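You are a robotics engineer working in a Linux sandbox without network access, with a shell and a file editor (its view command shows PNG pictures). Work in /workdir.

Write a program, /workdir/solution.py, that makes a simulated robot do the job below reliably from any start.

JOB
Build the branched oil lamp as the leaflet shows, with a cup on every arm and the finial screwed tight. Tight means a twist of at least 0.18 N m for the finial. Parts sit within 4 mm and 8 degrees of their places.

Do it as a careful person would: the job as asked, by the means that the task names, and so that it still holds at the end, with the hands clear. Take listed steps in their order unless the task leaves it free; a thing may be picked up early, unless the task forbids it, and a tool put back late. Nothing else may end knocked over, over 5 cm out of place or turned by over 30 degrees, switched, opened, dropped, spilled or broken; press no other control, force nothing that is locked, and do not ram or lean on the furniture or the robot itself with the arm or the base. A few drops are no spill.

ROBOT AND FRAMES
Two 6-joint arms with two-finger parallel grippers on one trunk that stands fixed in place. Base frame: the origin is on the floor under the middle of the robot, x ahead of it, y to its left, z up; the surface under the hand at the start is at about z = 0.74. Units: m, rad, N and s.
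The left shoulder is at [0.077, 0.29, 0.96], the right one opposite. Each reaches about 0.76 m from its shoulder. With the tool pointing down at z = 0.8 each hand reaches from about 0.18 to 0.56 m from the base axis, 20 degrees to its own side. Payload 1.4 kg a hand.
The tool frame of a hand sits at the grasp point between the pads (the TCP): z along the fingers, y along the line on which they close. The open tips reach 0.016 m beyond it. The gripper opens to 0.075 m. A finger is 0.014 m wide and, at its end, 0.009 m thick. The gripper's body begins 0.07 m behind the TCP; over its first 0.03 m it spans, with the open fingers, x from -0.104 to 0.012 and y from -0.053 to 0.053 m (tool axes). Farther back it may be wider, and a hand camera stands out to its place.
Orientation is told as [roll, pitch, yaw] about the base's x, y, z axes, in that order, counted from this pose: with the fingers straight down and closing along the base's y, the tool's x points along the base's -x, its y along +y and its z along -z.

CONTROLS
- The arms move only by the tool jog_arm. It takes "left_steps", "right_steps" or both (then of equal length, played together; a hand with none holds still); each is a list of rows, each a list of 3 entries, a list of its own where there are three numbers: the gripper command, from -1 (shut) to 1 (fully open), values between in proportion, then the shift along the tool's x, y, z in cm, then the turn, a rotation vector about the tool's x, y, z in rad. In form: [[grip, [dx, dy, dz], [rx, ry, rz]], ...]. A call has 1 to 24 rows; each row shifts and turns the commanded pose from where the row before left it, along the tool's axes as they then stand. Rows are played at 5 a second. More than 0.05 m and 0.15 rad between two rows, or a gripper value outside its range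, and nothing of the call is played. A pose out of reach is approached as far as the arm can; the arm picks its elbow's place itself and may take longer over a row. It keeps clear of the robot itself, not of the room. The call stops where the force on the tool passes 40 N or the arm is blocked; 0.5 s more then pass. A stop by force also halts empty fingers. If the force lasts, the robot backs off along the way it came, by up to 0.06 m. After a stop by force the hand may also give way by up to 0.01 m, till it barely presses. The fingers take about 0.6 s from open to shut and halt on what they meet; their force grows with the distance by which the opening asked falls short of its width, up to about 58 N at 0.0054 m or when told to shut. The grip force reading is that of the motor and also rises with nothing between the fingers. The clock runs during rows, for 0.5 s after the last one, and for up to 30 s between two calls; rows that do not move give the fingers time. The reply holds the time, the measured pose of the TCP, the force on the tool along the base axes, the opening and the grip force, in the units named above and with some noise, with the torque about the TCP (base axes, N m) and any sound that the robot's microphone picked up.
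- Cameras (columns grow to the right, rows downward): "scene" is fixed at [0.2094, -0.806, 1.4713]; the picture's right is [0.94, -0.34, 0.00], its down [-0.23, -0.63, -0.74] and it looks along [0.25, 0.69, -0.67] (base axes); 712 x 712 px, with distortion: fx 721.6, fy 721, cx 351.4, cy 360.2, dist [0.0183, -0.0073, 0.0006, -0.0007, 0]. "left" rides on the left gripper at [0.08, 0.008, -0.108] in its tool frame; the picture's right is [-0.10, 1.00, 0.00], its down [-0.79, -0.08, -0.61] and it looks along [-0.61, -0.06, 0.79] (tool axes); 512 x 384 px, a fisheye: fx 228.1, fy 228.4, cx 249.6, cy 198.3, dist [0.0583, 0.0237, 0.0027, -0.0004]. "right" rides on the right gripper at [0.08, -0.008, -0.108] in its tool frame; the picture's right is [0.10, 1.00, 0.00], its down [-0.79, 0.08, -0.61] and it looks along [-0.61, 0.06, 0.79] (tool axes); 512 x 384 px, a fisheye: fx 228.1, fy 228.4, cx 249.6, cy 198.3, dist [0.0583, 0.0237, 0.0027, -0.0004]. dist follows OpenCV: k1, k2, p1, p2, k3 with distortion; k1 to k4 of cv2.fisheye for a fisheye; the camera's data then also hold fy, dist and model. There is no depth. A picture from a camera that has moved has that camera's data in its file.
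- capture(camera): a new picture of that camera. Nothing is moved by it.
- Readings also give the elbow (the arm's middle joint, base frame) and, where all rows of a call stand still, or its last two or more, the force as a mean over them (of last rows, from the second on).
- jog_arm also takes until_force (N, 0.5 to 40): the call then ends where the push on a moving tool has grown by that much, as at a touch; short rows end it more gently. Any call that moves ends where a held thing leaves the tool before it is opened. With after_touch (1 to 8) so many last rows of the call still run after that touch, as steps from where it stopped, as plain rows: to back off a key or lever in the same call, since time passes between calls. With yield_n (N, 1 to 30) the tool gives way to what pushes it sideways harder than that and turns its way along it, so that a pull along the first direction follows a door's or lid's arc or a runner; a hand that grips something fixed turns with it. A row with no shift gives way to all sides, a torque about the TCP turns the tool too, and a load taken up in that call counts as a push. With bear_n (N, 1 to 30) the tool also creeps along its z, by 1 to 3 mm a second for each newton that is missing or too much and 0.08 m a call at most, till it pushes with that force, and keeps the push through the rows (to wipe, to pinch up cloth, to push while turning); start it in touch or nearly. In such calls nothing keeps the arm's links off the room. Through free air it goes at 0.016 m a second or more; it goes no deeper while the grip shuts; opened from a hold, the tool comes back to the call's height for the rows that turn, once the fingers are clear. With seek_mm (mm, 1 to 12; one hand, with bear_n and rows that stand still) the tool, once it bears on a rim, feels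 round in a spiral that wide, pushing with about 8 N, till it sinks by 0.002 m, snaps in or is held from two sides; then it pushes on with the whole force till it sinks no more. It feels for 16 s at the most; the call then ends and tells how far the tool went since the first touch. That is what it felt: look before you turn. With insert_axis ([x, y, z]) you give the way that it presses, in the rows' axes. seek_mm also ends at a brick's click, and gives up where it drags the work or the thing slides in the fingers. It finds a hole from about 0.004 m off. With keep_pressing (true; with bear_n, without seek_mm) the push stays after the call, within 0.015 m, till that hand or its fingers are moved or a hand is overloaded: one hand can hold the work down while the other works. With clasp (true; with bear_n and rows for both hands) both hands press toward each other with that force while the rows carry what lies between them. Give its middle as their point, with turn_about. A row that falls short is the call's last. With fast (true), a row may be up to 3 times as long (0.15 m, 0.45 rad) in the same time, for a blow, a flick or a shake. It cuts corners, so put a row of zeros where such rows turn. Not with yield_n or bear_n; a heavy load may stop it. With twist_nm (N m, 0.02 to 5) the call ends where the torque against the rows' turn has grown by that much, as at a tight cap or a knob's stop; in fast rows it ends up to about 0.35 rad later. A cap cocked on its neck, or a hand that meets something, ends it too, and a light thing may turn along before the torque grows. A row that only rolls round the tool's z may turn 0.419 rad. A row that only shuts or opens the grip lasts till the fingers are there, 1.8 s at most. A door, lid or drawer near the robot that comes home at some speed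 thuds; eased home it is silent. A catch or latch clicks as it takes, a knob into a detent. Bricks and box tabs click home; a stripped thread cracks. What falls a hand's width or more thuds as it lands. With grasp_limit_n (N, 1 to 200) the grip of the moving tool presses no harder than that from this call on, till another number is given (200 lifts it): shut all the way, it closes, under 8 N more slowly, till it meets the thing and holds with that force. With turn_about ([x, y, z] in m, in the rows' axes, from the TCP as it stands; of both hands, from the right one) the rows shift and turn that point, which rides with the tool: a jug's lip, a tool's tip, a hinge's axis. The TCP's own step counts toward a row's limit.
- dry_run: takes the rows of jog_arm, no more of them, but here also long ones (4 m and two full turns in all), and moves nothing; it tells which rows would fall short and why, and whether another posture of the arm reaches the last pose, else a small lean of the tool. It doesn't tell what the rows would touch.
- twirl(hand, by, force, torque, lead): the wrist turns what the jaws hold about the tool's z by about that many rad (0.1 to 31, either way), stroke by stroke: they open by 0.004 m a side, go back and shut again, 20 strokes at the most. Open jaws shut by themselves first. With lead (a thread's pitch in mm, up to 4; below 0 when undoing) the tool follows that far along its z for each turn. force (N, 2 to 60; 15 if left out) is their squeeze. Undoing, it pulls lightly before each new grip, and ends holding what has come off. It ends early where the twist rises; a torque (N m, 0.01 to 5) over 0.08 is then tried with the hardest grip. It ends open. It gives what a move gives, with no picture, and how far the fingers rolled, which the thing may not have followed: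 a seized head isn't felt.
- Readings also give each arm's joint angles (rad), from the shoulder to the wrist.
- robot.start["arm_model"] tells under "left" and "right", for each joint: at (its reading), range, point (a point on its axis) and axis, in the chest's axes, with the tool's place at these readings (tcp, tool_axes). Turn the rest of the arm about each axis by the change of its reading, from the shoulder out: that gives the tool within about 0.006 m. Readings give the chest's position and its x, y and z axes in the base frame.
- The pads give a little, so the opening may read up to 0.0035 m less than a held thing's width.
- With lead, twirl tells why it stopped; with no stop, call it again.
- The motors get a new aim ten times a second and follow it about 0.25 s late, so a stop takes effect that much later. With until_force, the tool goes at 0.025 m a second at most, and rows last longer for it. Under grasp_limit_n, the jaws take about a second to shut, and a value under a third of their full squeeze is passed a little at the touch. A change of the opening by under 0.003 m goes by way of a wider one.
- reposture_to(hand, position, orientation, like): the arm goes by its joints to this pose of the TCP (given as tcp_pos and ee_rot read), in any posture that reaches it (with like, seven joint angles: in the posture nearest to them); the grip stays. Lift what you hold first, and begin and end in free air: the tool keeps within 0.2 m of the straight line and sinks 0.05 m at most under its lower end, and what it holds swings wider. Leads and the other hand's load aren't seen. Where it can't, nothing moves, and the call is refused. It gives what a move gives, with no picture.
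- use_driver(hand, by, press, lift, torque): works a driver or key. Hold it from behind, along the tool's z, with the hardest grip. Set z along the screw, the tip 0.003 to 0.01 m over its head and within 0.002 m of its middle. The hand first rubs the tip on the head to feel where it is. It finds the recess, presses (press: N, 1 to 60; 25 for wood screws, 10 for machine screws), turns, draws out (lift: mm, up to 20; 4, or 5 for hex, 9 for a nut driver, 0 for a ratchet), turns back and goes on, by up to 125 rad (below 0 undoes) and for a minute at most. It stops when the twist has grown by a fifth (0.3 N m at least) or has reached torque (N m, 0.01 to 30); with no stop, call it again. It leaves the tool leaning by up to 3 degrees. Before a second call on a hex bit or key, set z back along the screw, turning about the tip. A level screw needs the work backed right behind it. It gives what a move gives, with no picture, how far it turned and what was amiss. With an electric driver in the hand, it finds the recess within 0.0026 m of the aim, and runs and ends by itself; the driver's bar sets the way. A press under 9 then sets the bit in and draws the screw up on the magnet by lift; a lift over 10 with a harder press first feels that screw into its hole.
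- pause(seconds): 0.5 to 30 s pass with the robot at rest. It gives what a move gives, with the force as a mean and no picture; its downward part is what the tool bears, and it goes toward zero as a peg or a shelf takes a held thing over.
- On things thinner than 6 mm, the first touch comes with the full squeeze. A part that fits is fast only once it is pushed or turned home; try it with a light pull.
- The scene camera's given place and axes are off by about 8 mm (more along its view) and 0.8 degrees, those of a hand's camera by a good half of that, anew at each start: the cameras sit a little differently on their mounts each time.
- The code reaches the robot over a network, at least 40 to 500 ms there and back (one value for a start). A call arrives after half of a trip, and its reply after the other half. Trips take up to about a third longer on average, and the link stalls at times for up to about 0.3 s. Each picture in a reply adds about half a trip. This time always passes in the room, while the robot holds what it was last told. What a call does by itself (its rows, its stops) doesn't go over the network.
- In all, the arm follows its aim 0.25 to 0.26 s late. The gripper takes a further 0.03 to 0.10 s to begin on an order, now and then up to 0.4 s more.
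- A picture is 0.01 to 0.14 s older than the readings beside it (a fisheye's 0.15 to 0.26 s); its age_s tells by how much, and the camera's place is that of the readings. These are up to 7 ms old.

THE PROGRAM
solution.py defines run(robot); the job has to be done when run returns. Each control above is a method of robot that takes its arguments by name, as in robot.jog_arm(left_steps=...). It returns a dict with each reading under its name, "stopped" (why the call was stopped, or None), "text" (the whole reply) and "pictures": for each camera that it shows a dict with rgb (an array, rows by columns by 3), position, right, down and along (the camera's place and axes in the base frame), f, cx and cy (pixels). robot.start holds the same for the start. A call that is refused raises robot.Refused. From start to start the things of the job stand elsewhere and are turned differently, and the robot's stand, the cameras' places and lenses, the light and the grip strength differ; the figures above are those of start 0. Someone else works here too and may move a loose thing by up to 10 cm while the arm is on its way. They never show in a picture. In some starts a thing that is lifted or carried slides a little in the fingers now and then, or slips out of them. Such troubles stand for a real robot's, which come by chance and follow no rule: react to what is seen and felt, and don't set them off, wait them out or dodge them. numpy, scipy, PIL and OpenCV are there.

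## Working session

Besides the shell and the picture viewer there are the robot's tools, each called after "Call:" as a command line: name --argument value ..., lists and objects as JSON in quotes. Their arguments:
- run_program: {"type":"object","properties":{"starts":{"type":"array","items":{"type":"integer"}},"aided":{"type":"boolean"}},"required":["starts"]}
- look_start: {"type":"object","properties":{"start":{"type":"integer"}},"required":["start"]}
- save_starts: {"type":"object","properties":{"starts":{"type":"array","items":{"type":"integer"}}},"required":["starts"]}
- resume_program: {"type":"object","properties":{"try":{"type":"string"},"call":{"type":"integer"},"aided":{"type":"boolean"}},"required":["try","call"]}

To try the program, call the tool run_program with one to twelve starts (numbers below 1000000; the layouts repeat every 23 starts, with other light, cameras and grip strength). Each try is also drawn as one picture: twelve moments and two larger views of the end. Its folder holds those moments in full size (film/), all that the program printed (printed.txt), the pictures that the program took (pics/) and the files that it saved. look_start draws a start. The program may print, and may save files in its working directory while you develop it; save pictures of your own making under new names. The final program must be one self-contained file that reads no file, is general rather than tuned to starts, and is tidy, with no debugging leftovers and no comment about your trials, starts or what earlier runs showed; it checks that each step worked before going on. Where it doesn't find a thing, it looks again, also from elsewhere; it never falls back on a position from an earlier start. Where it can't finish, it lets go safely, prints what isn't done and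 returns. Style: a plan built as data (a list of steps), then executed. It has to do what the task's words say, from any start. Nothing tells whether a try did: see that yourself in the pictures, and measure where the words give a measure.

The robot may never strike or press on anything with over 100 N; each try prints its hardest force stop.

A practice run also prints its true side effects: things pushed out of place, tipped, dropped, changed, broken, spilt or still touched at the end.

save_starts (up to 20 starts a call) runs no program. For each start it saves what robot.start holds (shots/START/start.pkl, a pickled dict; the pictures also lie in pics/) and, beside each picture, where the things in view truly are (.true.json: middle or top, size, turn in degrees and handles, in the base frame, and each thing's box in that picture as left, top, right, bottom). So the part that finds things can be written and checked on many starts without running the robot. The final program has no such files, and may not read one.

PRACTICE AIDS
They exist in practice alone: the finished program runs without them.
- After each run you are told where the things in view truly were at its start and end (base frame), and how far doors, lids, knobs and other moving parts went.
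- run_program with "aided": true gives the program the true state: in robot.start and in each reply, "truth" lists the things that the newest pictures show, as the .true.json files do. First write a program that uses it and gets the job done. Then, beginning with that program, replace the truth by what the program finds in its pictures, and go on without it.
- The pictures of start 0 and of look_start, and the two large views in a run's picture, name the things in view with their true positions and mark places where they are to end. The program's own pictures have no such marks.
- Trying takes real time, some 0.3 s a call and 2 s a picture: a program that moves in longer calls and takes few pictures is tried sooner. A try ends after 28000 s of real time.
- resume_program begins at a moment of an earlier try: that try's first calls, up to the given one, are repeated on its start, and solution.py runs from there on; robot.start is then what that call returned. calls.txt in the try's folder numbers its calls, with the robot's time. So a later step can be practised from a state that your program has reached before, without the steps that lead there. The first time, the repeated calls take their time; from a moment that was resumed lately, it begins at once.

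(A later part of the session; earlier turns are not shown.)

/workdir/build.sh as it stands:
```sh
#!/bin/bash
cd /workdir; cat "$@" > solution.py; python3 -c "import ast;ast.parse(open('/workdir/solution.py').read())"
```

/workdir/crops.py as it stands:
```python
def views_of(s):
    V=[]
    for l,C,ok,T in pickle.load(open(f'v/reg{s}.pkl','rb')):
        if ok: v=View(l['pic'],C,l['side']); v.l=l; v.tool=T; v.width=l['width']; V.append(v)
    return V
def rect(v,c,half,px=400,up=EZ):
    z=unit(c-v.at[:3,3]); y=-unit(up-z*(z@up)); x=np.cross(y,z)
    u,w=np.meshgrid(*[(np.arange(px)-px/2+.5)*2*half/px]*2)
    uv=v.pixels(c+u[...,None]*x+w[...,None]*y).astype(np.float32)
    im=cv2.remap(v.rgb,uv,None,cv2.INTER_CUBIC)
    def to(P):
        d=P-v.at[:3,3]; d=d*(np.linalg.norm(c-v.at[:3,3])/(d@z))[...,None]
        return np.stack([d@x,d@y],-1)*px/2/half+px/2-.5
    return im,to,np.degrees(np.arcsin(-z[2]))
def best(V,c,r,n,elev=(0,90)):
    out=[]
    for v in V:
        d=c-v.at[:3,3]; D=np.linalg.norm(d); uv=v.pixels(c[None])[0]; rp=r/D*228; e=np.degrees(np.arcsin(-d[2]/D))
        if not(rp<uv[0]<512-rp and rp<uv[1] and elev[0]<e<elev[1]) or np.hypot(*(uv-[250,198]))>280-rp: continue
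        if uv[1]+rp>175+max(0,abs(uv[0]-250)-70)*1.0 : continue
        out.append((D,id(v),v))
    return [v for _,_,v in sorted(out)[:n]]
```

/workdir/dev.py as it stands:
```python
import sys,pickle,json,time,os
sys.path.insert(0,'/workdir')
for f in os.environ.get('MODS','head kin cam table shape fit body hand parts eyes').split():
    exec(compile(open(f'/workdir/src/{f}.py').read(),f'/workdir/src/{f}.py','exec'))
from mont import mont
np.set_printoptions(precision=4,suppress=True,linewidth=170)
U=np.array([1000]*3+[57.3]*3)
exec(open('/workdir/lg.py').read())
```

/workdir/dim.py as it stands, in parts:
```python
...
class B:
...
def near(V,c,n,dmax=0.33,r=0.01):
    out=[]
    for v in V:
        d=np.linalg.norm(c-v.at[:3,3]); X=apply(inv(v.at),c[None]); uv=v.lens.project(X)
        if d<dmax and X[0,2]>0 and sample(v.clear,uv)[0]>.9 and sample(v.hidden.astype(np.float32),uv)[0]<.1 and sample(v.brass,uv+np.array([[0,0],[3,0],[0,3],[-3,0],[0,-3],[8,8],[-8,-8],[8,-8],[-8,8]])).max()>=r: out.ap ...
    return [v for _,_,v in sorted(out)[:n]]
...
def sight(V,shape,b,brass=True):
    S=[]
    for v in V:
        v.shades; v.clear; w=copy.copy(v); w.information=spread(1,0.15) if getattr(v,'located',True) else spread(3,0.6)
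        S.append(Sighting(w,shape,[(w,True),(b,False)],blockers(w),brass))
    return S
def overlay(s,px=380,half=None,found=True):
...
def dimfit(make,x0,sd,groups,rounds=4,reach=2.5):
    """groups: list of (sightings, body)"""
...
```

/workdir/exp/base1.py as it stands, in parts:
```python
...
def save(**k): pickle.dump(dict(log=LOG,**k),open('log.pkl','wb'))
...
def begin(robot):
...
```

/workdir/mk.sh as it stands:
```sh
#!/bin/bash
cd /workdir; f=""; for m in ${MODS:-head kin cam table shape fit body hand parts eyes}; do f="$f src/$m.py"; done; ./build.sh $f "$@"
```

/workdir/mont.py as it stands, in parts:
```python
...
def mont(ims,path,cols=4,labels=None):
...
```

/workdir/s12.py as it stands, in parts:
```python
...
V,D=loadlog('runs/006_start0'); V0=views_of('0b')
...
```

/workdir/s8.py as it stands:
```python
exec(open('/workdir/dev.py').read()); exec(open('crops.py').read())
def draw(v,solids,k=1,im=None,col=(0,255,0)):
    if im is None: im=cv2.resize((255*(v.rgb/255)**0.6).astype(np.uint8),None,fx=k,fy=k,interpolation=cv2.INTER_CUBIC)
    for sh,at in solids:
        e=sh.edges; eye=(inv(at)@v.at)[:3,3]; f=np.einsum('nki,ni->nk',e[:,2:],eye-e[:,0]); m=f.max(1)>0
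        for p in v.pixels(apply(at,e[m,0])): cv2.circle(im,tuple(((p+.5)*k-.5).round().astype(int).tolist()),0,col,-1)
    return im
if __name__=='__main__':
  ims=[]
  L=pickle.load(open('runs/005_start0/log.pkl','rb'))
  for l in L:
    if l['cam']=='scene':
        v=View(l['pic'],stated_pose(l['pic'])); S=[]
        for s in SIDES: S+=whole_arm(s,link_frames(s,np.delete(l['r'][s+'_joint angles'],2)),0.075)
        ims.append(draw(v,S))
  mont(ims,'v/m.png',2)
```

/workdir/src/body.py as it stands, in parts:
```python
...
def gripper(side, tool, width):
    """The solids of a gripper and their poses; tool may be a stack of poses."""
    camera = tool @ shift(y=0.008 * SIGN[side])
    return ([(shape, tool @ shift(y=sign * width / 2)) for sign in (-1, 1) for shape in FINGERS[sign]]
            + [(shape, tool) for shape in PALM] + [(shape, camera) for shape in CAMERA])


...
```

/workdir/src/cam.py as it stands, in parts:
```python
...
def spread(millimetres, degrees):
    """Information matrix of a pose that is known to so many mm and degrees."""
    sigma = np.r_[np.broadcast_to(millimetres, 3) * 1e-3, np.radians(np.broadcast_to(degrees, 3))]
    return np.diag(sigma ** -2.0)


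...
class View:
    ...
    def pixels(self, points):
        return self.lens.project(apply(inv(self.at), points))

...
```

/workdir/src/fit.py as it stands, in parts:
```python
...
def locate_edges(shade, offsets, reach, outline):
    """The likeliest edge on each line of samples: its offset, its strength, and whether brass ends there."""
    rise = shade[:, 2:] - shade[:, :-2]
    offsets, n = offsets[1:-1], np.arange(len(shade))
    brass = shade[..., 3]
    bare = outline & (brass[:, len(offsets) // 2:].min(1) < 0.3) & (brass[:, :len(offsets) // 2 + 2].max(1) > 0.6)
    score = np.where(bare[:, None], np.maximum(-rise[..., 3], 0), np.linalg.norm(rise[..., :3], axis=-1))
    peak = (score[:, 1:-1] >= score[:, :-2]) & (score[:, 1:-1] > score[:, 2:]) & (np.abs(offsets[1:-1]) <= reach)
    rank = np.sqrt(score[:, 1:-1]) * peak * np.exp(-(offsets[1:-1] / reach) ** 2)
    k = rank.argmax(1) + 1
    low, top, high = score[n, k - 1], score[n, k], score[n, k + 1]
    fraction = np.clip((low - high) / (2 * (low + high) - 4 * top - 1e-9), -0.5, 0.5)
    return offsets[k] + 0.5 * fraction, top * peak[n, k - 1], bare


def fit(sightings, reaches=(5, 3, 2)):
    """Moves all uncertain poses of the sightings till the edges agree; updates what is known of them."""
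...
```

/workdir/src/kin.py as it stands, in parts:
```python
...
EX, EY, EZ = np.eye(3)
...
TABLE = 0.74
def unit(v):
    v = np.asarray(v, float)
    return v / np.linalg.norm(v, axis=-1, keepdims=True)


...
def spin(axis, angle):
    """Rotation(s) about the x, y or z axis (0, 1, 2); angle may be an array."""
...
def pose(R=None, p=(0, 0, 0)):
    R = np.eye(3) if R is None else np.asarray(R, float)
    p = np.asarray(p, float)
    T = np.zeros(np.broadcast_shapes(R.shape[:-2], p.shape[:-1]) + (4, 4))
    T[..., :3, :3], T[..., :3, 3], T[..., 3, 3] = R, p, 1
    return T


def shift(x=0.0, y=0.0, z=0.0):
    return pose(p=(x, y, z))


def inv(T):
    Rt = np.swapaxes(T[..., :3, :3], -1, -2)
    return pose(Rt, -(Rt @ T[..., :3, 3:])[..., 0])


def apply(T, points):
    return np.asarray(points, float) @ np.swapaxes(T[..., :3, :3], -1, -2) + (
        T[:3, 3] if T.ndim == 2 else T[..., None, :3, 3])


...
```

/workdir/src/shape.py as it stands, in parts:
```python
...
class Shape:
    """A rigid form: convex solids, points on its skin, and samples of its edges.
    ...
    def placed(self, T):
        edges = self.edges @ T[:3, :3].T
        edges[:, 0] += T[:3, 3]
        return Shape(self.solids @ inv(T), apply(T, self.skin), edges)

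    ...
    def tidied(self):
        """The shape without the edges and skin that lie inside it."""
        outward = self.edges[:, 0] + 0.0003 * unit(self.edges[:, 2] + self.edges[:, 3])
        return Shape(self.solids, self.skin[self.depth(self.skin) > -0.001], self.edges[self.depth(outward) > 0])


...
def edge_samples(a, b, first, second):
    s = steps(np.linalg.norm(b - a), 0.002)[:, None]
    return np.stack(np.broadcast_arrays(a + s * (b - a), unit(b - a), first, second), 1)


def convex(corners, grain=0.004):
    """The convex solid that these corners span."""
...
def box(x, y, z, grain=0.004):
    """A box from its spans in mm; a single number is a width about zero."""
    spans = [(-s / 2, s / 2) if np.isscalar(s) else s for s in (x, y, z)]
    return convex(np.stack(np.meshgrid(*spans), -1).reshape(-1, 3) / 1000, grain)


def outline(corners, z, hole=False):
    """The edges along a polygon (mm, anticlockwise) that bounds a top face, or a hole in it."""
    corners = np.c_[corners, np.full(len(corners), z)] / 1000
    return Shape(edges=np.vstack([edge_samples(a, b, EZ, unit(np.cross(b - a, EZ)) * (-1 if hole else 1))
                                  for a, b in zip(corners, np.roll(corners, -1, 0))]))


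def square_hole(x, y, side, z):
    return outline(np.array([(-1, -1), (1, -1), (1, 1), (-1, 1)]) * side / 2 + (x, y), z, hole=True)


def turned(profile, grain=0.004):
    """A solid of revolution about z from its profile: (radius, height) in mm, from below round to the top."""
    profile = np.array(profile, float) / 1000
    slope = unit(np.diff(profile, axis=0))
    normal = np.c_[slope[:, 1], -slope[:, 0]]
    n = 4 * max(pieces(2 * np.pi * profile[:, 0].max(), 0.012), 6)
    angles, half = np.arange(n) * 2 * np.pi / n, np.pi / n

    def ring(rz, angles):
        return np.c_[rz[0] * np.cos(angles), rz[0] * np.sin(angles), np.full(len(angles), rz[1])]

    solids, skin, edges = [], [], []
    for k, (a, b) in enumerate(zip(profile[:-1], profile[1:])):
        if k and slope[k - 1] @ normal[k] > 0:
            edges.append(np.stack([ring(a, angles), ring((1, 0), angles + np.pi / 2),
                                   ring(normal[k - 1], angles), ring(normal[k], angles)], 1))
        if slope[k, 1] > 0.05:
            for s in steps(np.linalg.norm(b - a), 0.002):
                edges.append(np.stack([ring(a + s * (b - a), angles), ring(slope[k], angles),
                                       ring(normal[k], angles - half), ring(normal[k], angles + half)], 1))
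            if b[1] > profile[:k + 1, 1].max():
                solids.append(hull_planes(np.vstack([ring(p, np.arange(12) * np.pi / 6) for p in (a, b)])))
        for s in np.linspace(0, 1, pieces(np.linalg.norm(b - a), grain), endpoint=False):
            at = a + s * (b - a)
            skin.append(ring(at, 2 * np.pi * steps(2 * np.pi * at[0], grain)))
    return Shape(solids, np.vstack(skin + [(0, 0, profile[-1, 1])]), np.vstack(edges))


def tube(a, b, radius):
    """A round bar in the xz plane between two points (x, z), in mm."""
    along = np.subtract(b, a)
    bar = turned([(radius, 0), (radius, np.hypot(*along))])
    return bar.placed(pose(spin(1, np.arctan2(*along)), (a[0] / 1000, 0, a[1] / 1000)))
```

```bash
cd /workdir; export OMP_NUM_THREADS=1
python3 - <<'E'
s=open('src/fit.py').read()
s=s.replace("""    score = np.where(bare[:, None], np.maximum(-rise[..., 3], 0), np.linalg.norm(rise[..., :3], axis=-1))
""","""    fading = np.sqrt(2 * np.maximum(-rise[..., 3], 0) * np.maximum(rise[..., 2] - rise[..., 1], 0))
    score = np.where(bare[:, None], fading, np.linalg.norm(rise[..., :3], axis=-1))
""")
open('src/fit.py','w').write(s)
E
cat > s14.py <<'E'
__name__='x'
exec(open('/workdir/s12.py').read())
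ims=[]
def armshape(x,short=False):
    peg,pl,blk,bh,z0,f1,z1,f2,z2,f3,z3,r,dz0,dr,dz1,dz2,pr,pz,L,S,z4=x; reach=S if short else L
    bends=[(0,z0),(f1/85*reach,z1),(f2/85*reach,z2),(f3/85*reach,z3),(reach,z4),(reach,22)]
    shape=box(peg,peg,(-pl,0))+box(blk,blk,(0,bh))
    for a,b in zip(bends,bends[1:]): shape+=tube(a,b,r)
    return (shape+turned([(0,dz0),(5,dz0),(dr,dz1),(dr,dz2),(pr,dz2),(pr,pz),(0,pz)]).placed(shift(x=reach/1000))).tidied()
x0=np.array([7,16,11.5,16,7,28,16,52,6.3,81.5,6.3,3.4,21.5,9.5,23,25.5,2.7,33,85,49,15.])
def lie(V,c,yaw,sh,tilts):
    best=None; W=near(V,np.array(c),6)
    for R in tilts:
        T=pose(spin(2,np.radians(yaw))@R); T[:3,3]=np.array(c)-T[:3,:3]@sh.middle; b=B(T,spread(6,8)); S=sight(W,sh,b)
        for s in S: s.view.information=spread(.5,.1)
        fit(S,(7,5,3)); sc=np.mean([s.support for s in S])
        if best is None or sc>best[0]: best=(sc,S,b)
    print('lie',best[0],np.degrees(np.arccos(best[2].at[2,2])),apply(best[2].at,sh.skin)[:,2].min()); return best[1],best[2],spread(6,8)
sh=armshape(x0); lying=[spin(0,np.radians(a)) for a in (-85,85)]
G=[lie(W,c,yaw,sh,lying) for W in (V,V0) for c,yaw in (((0.335,0.093,0.747),-26),((0.52,0.147,0.747),-10))]
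x,e=dimfit(armshape,x0,np.r_[[1]*19,0,2],G,5); print(x.round(1).tolist(),e.round(1))
ims+=[overlay(s,500) for s in G[0][0][:3]]
sh=armshape(x,True); G=[lie(W,(0.541,0.385,0.766),-89,sh,[spin(1,np.radians(a)) for a in (-9,9)]) for W in (V,V0)]
G+=[lie(views_of(5),(0.608,0.137,0.747),164,sh,lying),lie(views_of(16),(0.643,0.012,0.747),102,sh,lying)]
x,e=dimfit(lambda x:armshape(x,True),x,np.r_[[.5]*18,0,1,2],G,5); print(x.round(1).tolist(),e.round(1))
ims+=[overlay(s,500) for s in G[0][0][:1]]
def hubshape(x,lobes):
    L,w,h,r,so,ce=x; shape=box(L,w,(0,h))+(box(w,L,(0,h)) if lobes==4 else Shape())
    for k in range(lobes): shape+=square_hole(r,0,so,h).placed(pose(spin(2,2*np.pi*k/lobes)))
    return (shape+square_hole(0,0,ce,h)).tidied()
for lobes,c,yaw in ((4,(0.48,-0.199,0.749),-50),(2,(0.361,-0.163,0.749),-88)):
    x0=np.array([58,22,18,20,8,9.]); G=[lie(W,c,yaw,hubshape(x0,lobes),[np.eye(3)]) for W in (V,V0)]
    x,e=dimfit(lambda x:hubshape(x,lobes),x0,1,G,5); print(x.round(2).tolist(),e.round(1)); ims+=[overlay(G[0][0][0],500)]
mont(ims,'v/m.png',3)
E
python3 s14.py
```

```text
lie 0.5118097694704583 82.0486736596956 0.7400666649800293
lie 0.5453456374331981 81.01108183930057 0.7403561972608503
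lie 0.6301105756987049 83.29210633063221 0.7395586230350636
lie 0.5870686044366185 78.13192123488814 0.7394215928543366
   mad bare 0.52 (3013) other 0.91 (853)
[7.3, 15.6, 11.2, 15.1, 6.7, 27.6, 17.6, 52.5, 6.9, 82.2, 7.0, 3.4, 22.8, 9.4, 23.5, 24.6, 2.8, 31.9, 85.1, 49.0, 14.6] [0.1 0.1 0.1 0.1 0.1 0.1 0.1 0.2 0.1 0.1 0.2 0.  0.3 0.1 0.2 0.2 0.1 0.2 0.2 0.  0.4]
lie 0.444954097644886 7.2159366756750645 0.7388848743604691
lie 0.603621702759365 8.530207692323657 0.7391848613696457
lie 0.6271977530913968 80.73179683393238 0.7384029351834404
lie 0.36810551339075104 91.37196431975983 0.7312901075623908
   mad bare 0.47 (1039) other 0.59 (1111)
[6.7, 15.5, 11.3, 15.0, 6.4, 27.7, 17.0, 52.9, 7.3, 81.9, 7.3, 3.5, 23.2, 9.4, 24.1, 24.1, 2.7, 32.0, 85.1, 48.3, 12.8] [0.1 0.2 0.1 0.1 0.4 0.3 0.2 0.4 0.2 0.4 0.2 0.  0.2 0.  0.2 0.2 0.  0.2 0.  0.2 0.7]
lie 0.4727843253166107 0.63195103261601 0.7390738713120885
lie 0.6242375884213022 1.2518792426552687 0.7375784657035896
   mad bare 0.59 (1307) other 0.44 (1187)
[59.28, 22.63, 17.44, 21.38, 8.0, 8.72] [0.1 0.1 0.1 0.1 1.  0.1]
lie 0.6962332306331788 0.8982217887927033 0.7396556000891062
lie 0.7648046903150592 2.928858811374157 0.7387917925982819
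   mad bare 0.50 (985) other 0.34 (630)
[58.25, 22.16, 17.11, 20.96, 8.0, 8.96] [0.2 0.1 0.1 0.1 1.  0.1]
```

View /workdir/v/m.png

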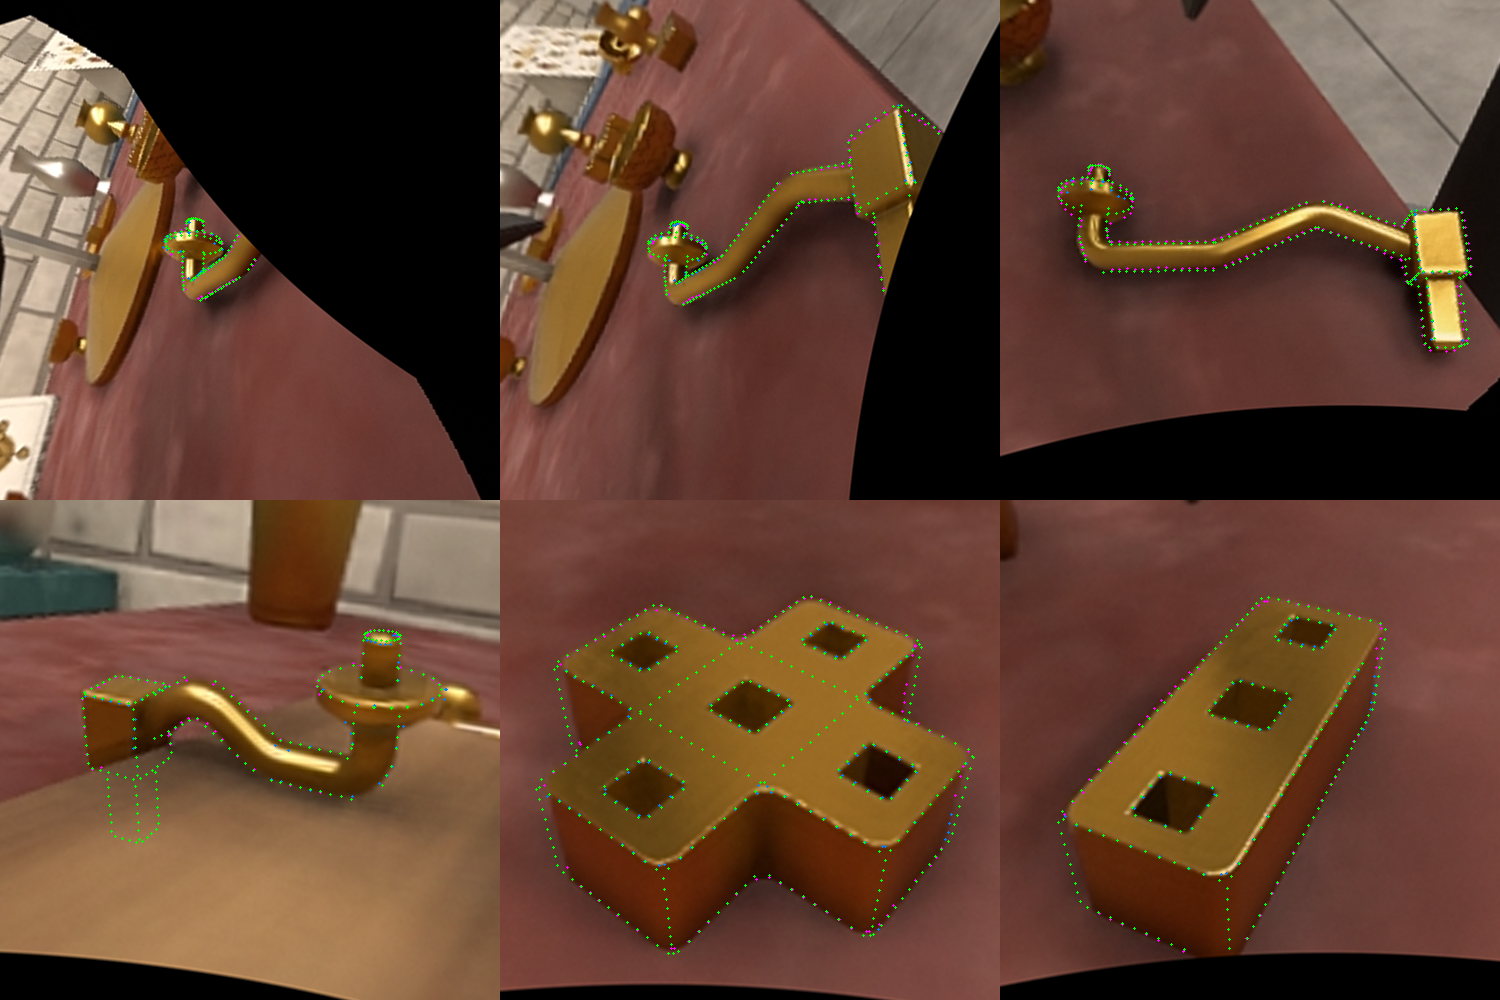

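```bash
cd /workdir; export OMP_NUM_THREADS=1
python3 - <<'E'
s=open('src/shape.py').read()
a=s.index('def outline('); b=s.index('def turned(')
s=s[:a]+'''def prism_edges(corners, low, high):
    """The edges of an upright prism over a polygon (mm, anticlockwise)."""
    bottom, top = (np.c_[corners, np.full(len(corners), z)] / 1000 for z in (low, high))
    walls, edges = unit(np.cross(np.roll(top, -1, 0) - top, EZ)), []
    for k in range(len(corners)):
        edges += [edge_samples(top[k - 1], top[k], EZ, walls[k - 1]),
                  edge_samples(bottom[k - 1], bottom[k], -EZ, walls[k - 1])]
        if np.cross(walls[k - 1], walls[k])[2] > 0:
            edges.append(edge_samples(bottom[k], top[k], walls[k - 1], walls[k]))
    return np.vstack(edges)


def square_hole(x, side, z):
    """The mouth of a square hole in a top face (mm)."""
    corners = (np.array([(-1, -1, 0), (1, -1, 0), (1, 1, 0), (-1, 1, 0)]) * side / 2 + (x, 0, z)) / 1000
    return Shape(edges=[e for a, b in zip(corners, np.roll(corners, -1, 0))
                        for e in edge_samples(a, b, EZ, unit(np.cross(EZ, b - a)))])


'''+s[b:]
open('src/shape.py','w').write(s)
E
cat > src/parts.py <<'E'


# ---------------------------------------------------------------- the parts (mm; each stands on its origin)

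SOCKET = 21.0


def arm_bends(reach):
    return np.array([(0, 6.7), (0.326 * reach, 17.3), (0.62 * reach, 7), (reach - 5.5, 7), (reach - 1.6, 8.6),
                     (reach, 12.5), (reach, 21.5)])


def lamp_arm(reach):
    """An arm; its origin is where the block sits on the hub, and x points to the cup."""
    bends, shape = arm_bends(reach), box(7, 7, (-15.7, 0)) + box(11.2, 11.2, (0, 15.1))
    for a, b in zip(bends, bends[1:]):
        shape += tube(a, b, 3.45)
    seat = turned([(0, 21), (5, 21), (9.4, 22.7), (9.4, 24.5), (2.8, 24.5), (2.8, 32), (0, 32)])
    return (shape + seat.placed(shift(x=reach / 1000))).tidied()


def hub(lobes):
    turns = [pose(spin(2, 2 * np.pi * k / lobes)) for k in range(lobes)]
    lobe = [(26.2, -11.1), (28.2, -10.3), (29.1, -8.2), (29.1, 8.2), (28.2, 10.3), (26.2, 11.1), (11.1, 11.1)]
    corners = np.vstack([lobe[:7 if lobes == 4 else 6] @ T[:2, :2].T for T in turns])
    body = sum((box(58, 22, (0, 18)).placed(T) for T in turns[:lobes // 2]), Shape()).tidied()
    holes = sum((square_hole(SOCKET, 7.7, 18).placed(T) for T in turns), square_hole(0, 8.9, 18))
    return Shape(body.solids, body.skin, prism_edges(corners, 0, 17.7)) + holes


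def rod(side=8.2, taper=195, neck=202, top=218):
    square = np.array([(-1, -1), (1, -1), (1, 1), (-1, 1)]) / 2
    cone = np.vstack([np.c_[square * side, [taper] * 4], np.c_[square * 6.4, [neck] * 4]]) / 1000
    thread = turned([(0, neck), (3.7, neck), (3.7, top - 1.2), (2.7, top), (0, top)])
    return (box(side, side, (19, taper)) + convex(cone) + thread).tidied()


SHAPES = {
    'foot': turned([(0, 0), (73, 0), (73, 7.5), (45, 14.3), (12, 20), (0, 20)], 0.006),
    'rod': rod(),
    'dish': turned([(0, 0), (52, 0), (60, 6), (62, 11), (60.5, 11), (52, 3), (12, 3), (12, 22), (6, 22), (6, 18)], 0.005),
    'short baluster': turned([(0, 0), (12, 0), (12.4, 3.3), (16.7, 9), (17.9, 15), (17, 20), (11.9, 27), (12.3, 30),
                              (6.1, 30), (6.1, 26)]),
    'tall baluster': turned([(0, 0), (12.4, 0), (12.4, 2.7), (9.4, 9), (9.2, 17.5), (13.2, 26), (13.4, 33.3), (9.4, 41.8),
                             (9.2, 51.3), (12.2, 56.4), (12.5, 60), (6.1, 60), (6.1, 56)]),
    'cross hub': hub(4),
    'straight hub': hub(2),
    'long arm': lamp_arm(85),
    'short arm': lamp_arm(48.6),
    'cup': turned([(0, 0), (9.5, 0), (9.2, 1.8), (7.2, 4.5), (7.6, 8.9), (15.4, 12.3), (19.4, 18.2), (20.5, 26.5),
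                   (19.6, 27.8), (18, 22), (8, 13), (0, 12)]),
    'bowl': turned([(0, 0), (12.3, 0), (12.3, 2.3), (9.3, 8), (9.7, 15.7), (22.1, 23), (25.8, 28.1), (26.6, 36.8),
                    (25.4, 36.8), (20, 26), (9.5, 24), (9.5, 36.6), (6.2, 36.6), (6.2, 33)]),
    'finial': turned([(0, 0), (13.4, 0), (13.8, 11.8), (8.7, 16.4), (8.3, 18.1), (11.1, 24.2), (7.6, 33.4), (1.3, 45), (0, 45)]),
}
E
cat > s15.py <<'E'
__name__='x'
exec(open('/workdir/s12.py').read())
ims=[]
def rodshape(x):
    side,taper,neck,top,small,r=x
    square = np.array([(-1, -1), (1, -1), (1, 1), (-1, 1)]) / 2
    cone = np.vstack([np.c_[square * side, [taper] * 4], np.c_[square * small, [neck] * 4]]) / 1000
    thread = turned([(0, neck), (r, neck), (r, top - 1.2), (r-1, top), (0, top)])
    return (box(side, side, (20.3, taper)) + convex(cone) + thread).tidied()
x0=np.array([8.3,195,202.1,218,6.4,3.7]); b=B(pose(spin(2,np.radians(-90)),(0.489,-0.0395,TABLE)),spread((2,2,.1),(.05,.05,5)))
W=[V[k] for k in (38,40,36,37,39)]+near(V[:20],np.array([.49,-.04,.9]),4,.5,0)
S=sight(W,rodshape(x0),b,False); fit(S,(6,4,3)); print([round(s.support,2) for s in S],b.at[:3,3],np.degrees(np.arctan2(b.at[1,0],b.at[0,0])))
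x,e=dimfit(rodshape,x0,1,[(S,b,spread((2,2,.1),(.05,.05,5)))],5); print(x.round(1),e.round(1))
for s in S[:2]: s.shape.middle=np.array([0,0,.2]); ims.append(overlay(s,500,0.025))
__name__='y'; exec(open('s8.py').read().split("if __name__")[0].split('\n',1)[1])
for v in V[-4:]:
    h=v.e['hands']['left']; c=apply(h['tool'],[-0.02,0,-0.04]); k=500
    z=unit(c-v.at[:3,3]); y=-unit(EZ-z*z[2]); x=np.cross(y,z); half=.095; u,w=np.meshgrid(*[np.linspace(-half,half,k)]*2)
    im=cv2.remap((255*(v.rgb/255)**0.5).astype(np.uint8),v.pixels(c+u[...,None]*x+w[...,None]*y).astype(np.float32),None,cv2.INTER_CUBIC)
    for sh,at in gripper('left',h['tool'],h['width']):
        e=sh.edges; eye=(inv(at)@v.at)[:3,3]; m=np.einsum('nki,ni->nk',e[:,2:],eye-e[:,0]).max(1)>0
        d=apply(at,e[m,0])-v.at[:3,3]; d=d*(np.linalg.norm(c-v.at[:3,3])/(d@z))[:,None]
        for p in ((np.c_[d@x,d@y]+half)*(k-1)/2/half).round().astype(int): cv2.circle(im,tuple(p.tolist()),0,(0,255,0),-1)
    ims.append(im); print(v.located,(inv(h['tool'])@v.at)[:3,3])
mont(ims,'v/m.png',3)
E
python3 s15.py
```

```text
[np.float64(0.28), np.float64(0.44), np.float64(0.99), np.float64(0.67), np.float64(0.31), np.float64(0.49), np.float64(0.63), np.float64(0.52), np.float64(0.58)] [ 0.4892 -0.0391  0.74  ] -88.3587954120274
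   mad bare 0.00 (0) other 0.33 (1252)
[  8.  195.6 201.8 217.2   5.7   3.6] [0.  0.3 0.3 0.3 0.1 0. ]
True [-0.0467 -0.2118 -0.0272]
False [ 0.0924 -0.1684  0.015 ]
True [-0.1761 -0.1267  0.0199]
False [-0.0811 -0.1793  0.1035]
```

View /workdir/v/m.png

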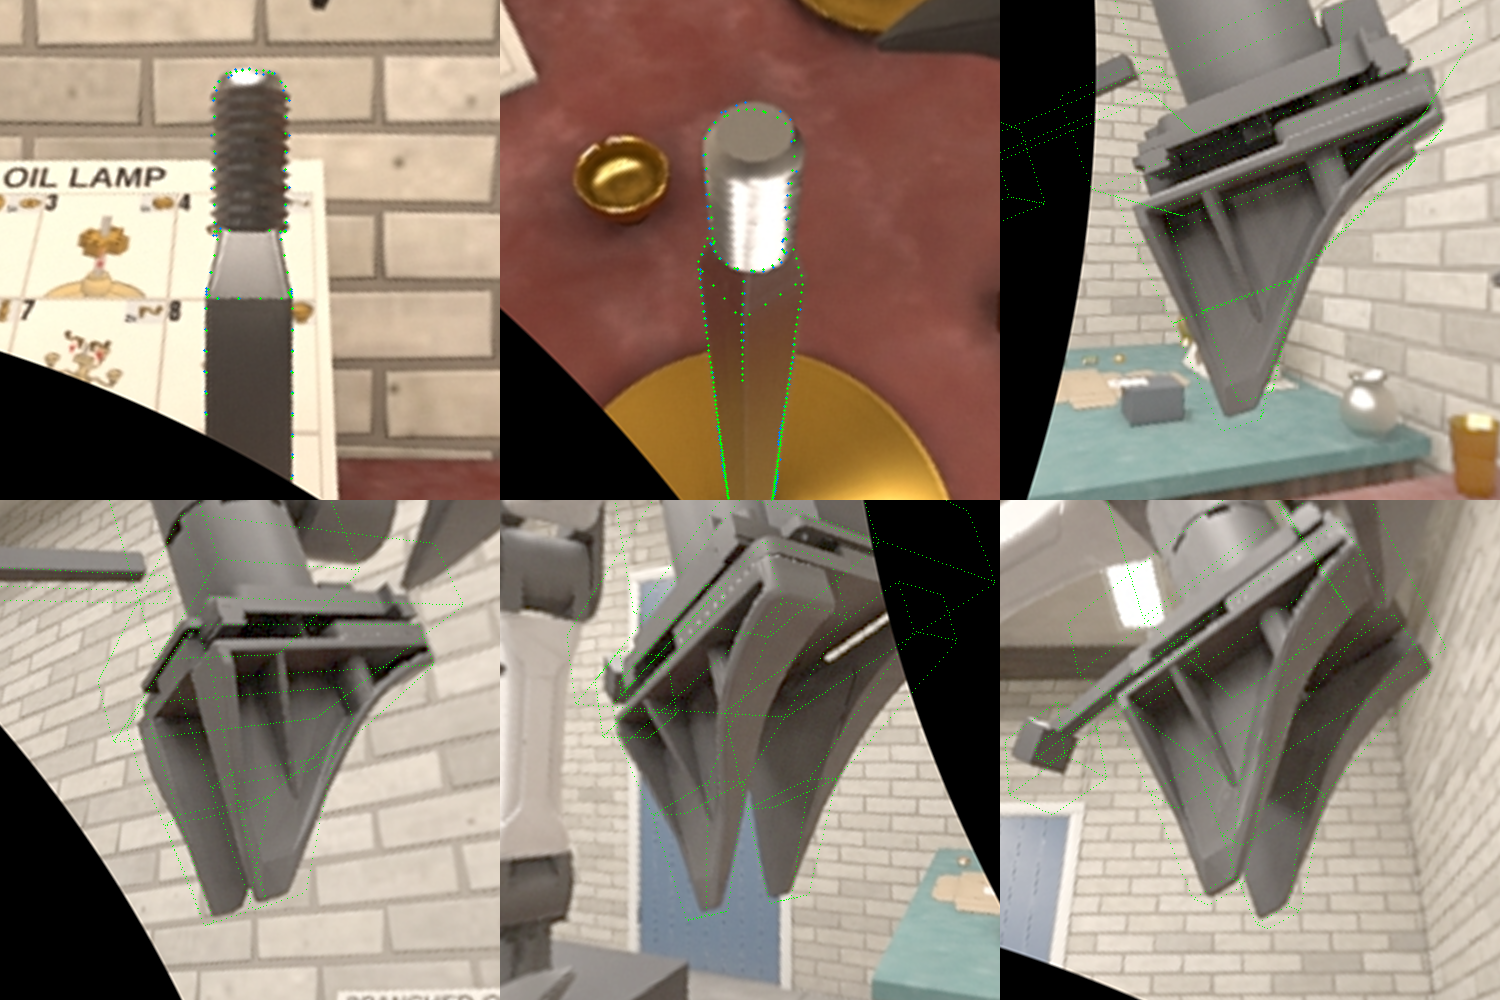

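```bash
cd /workdir; export OMP_NUM_THREADS=1
python3 - <<'E'
s=open('src/parts.py').read()
s=s.replace("side=8.2, taper=195, neck=202, top=218","side=8.0, taper=195.6, neck=201.8, top=217.6").replace("square * 6.4","square * 5.8")
open('src/parts.py','w').write(s)
E
cat > exp/e5.py <<'E'
def run(robot):
  try:
    import io,contextlib
    f=io.StringIO()
    with contextlib.redirect_stdout(f): hands,eyes,views=begin(robot)
    open('out.txt','w').write(f.getvalue())
  finally: save(truth=robot.start.get('truth'))
E
./mk.sh exp/base1.py exp/e5.py
```

```text
(no output)
```

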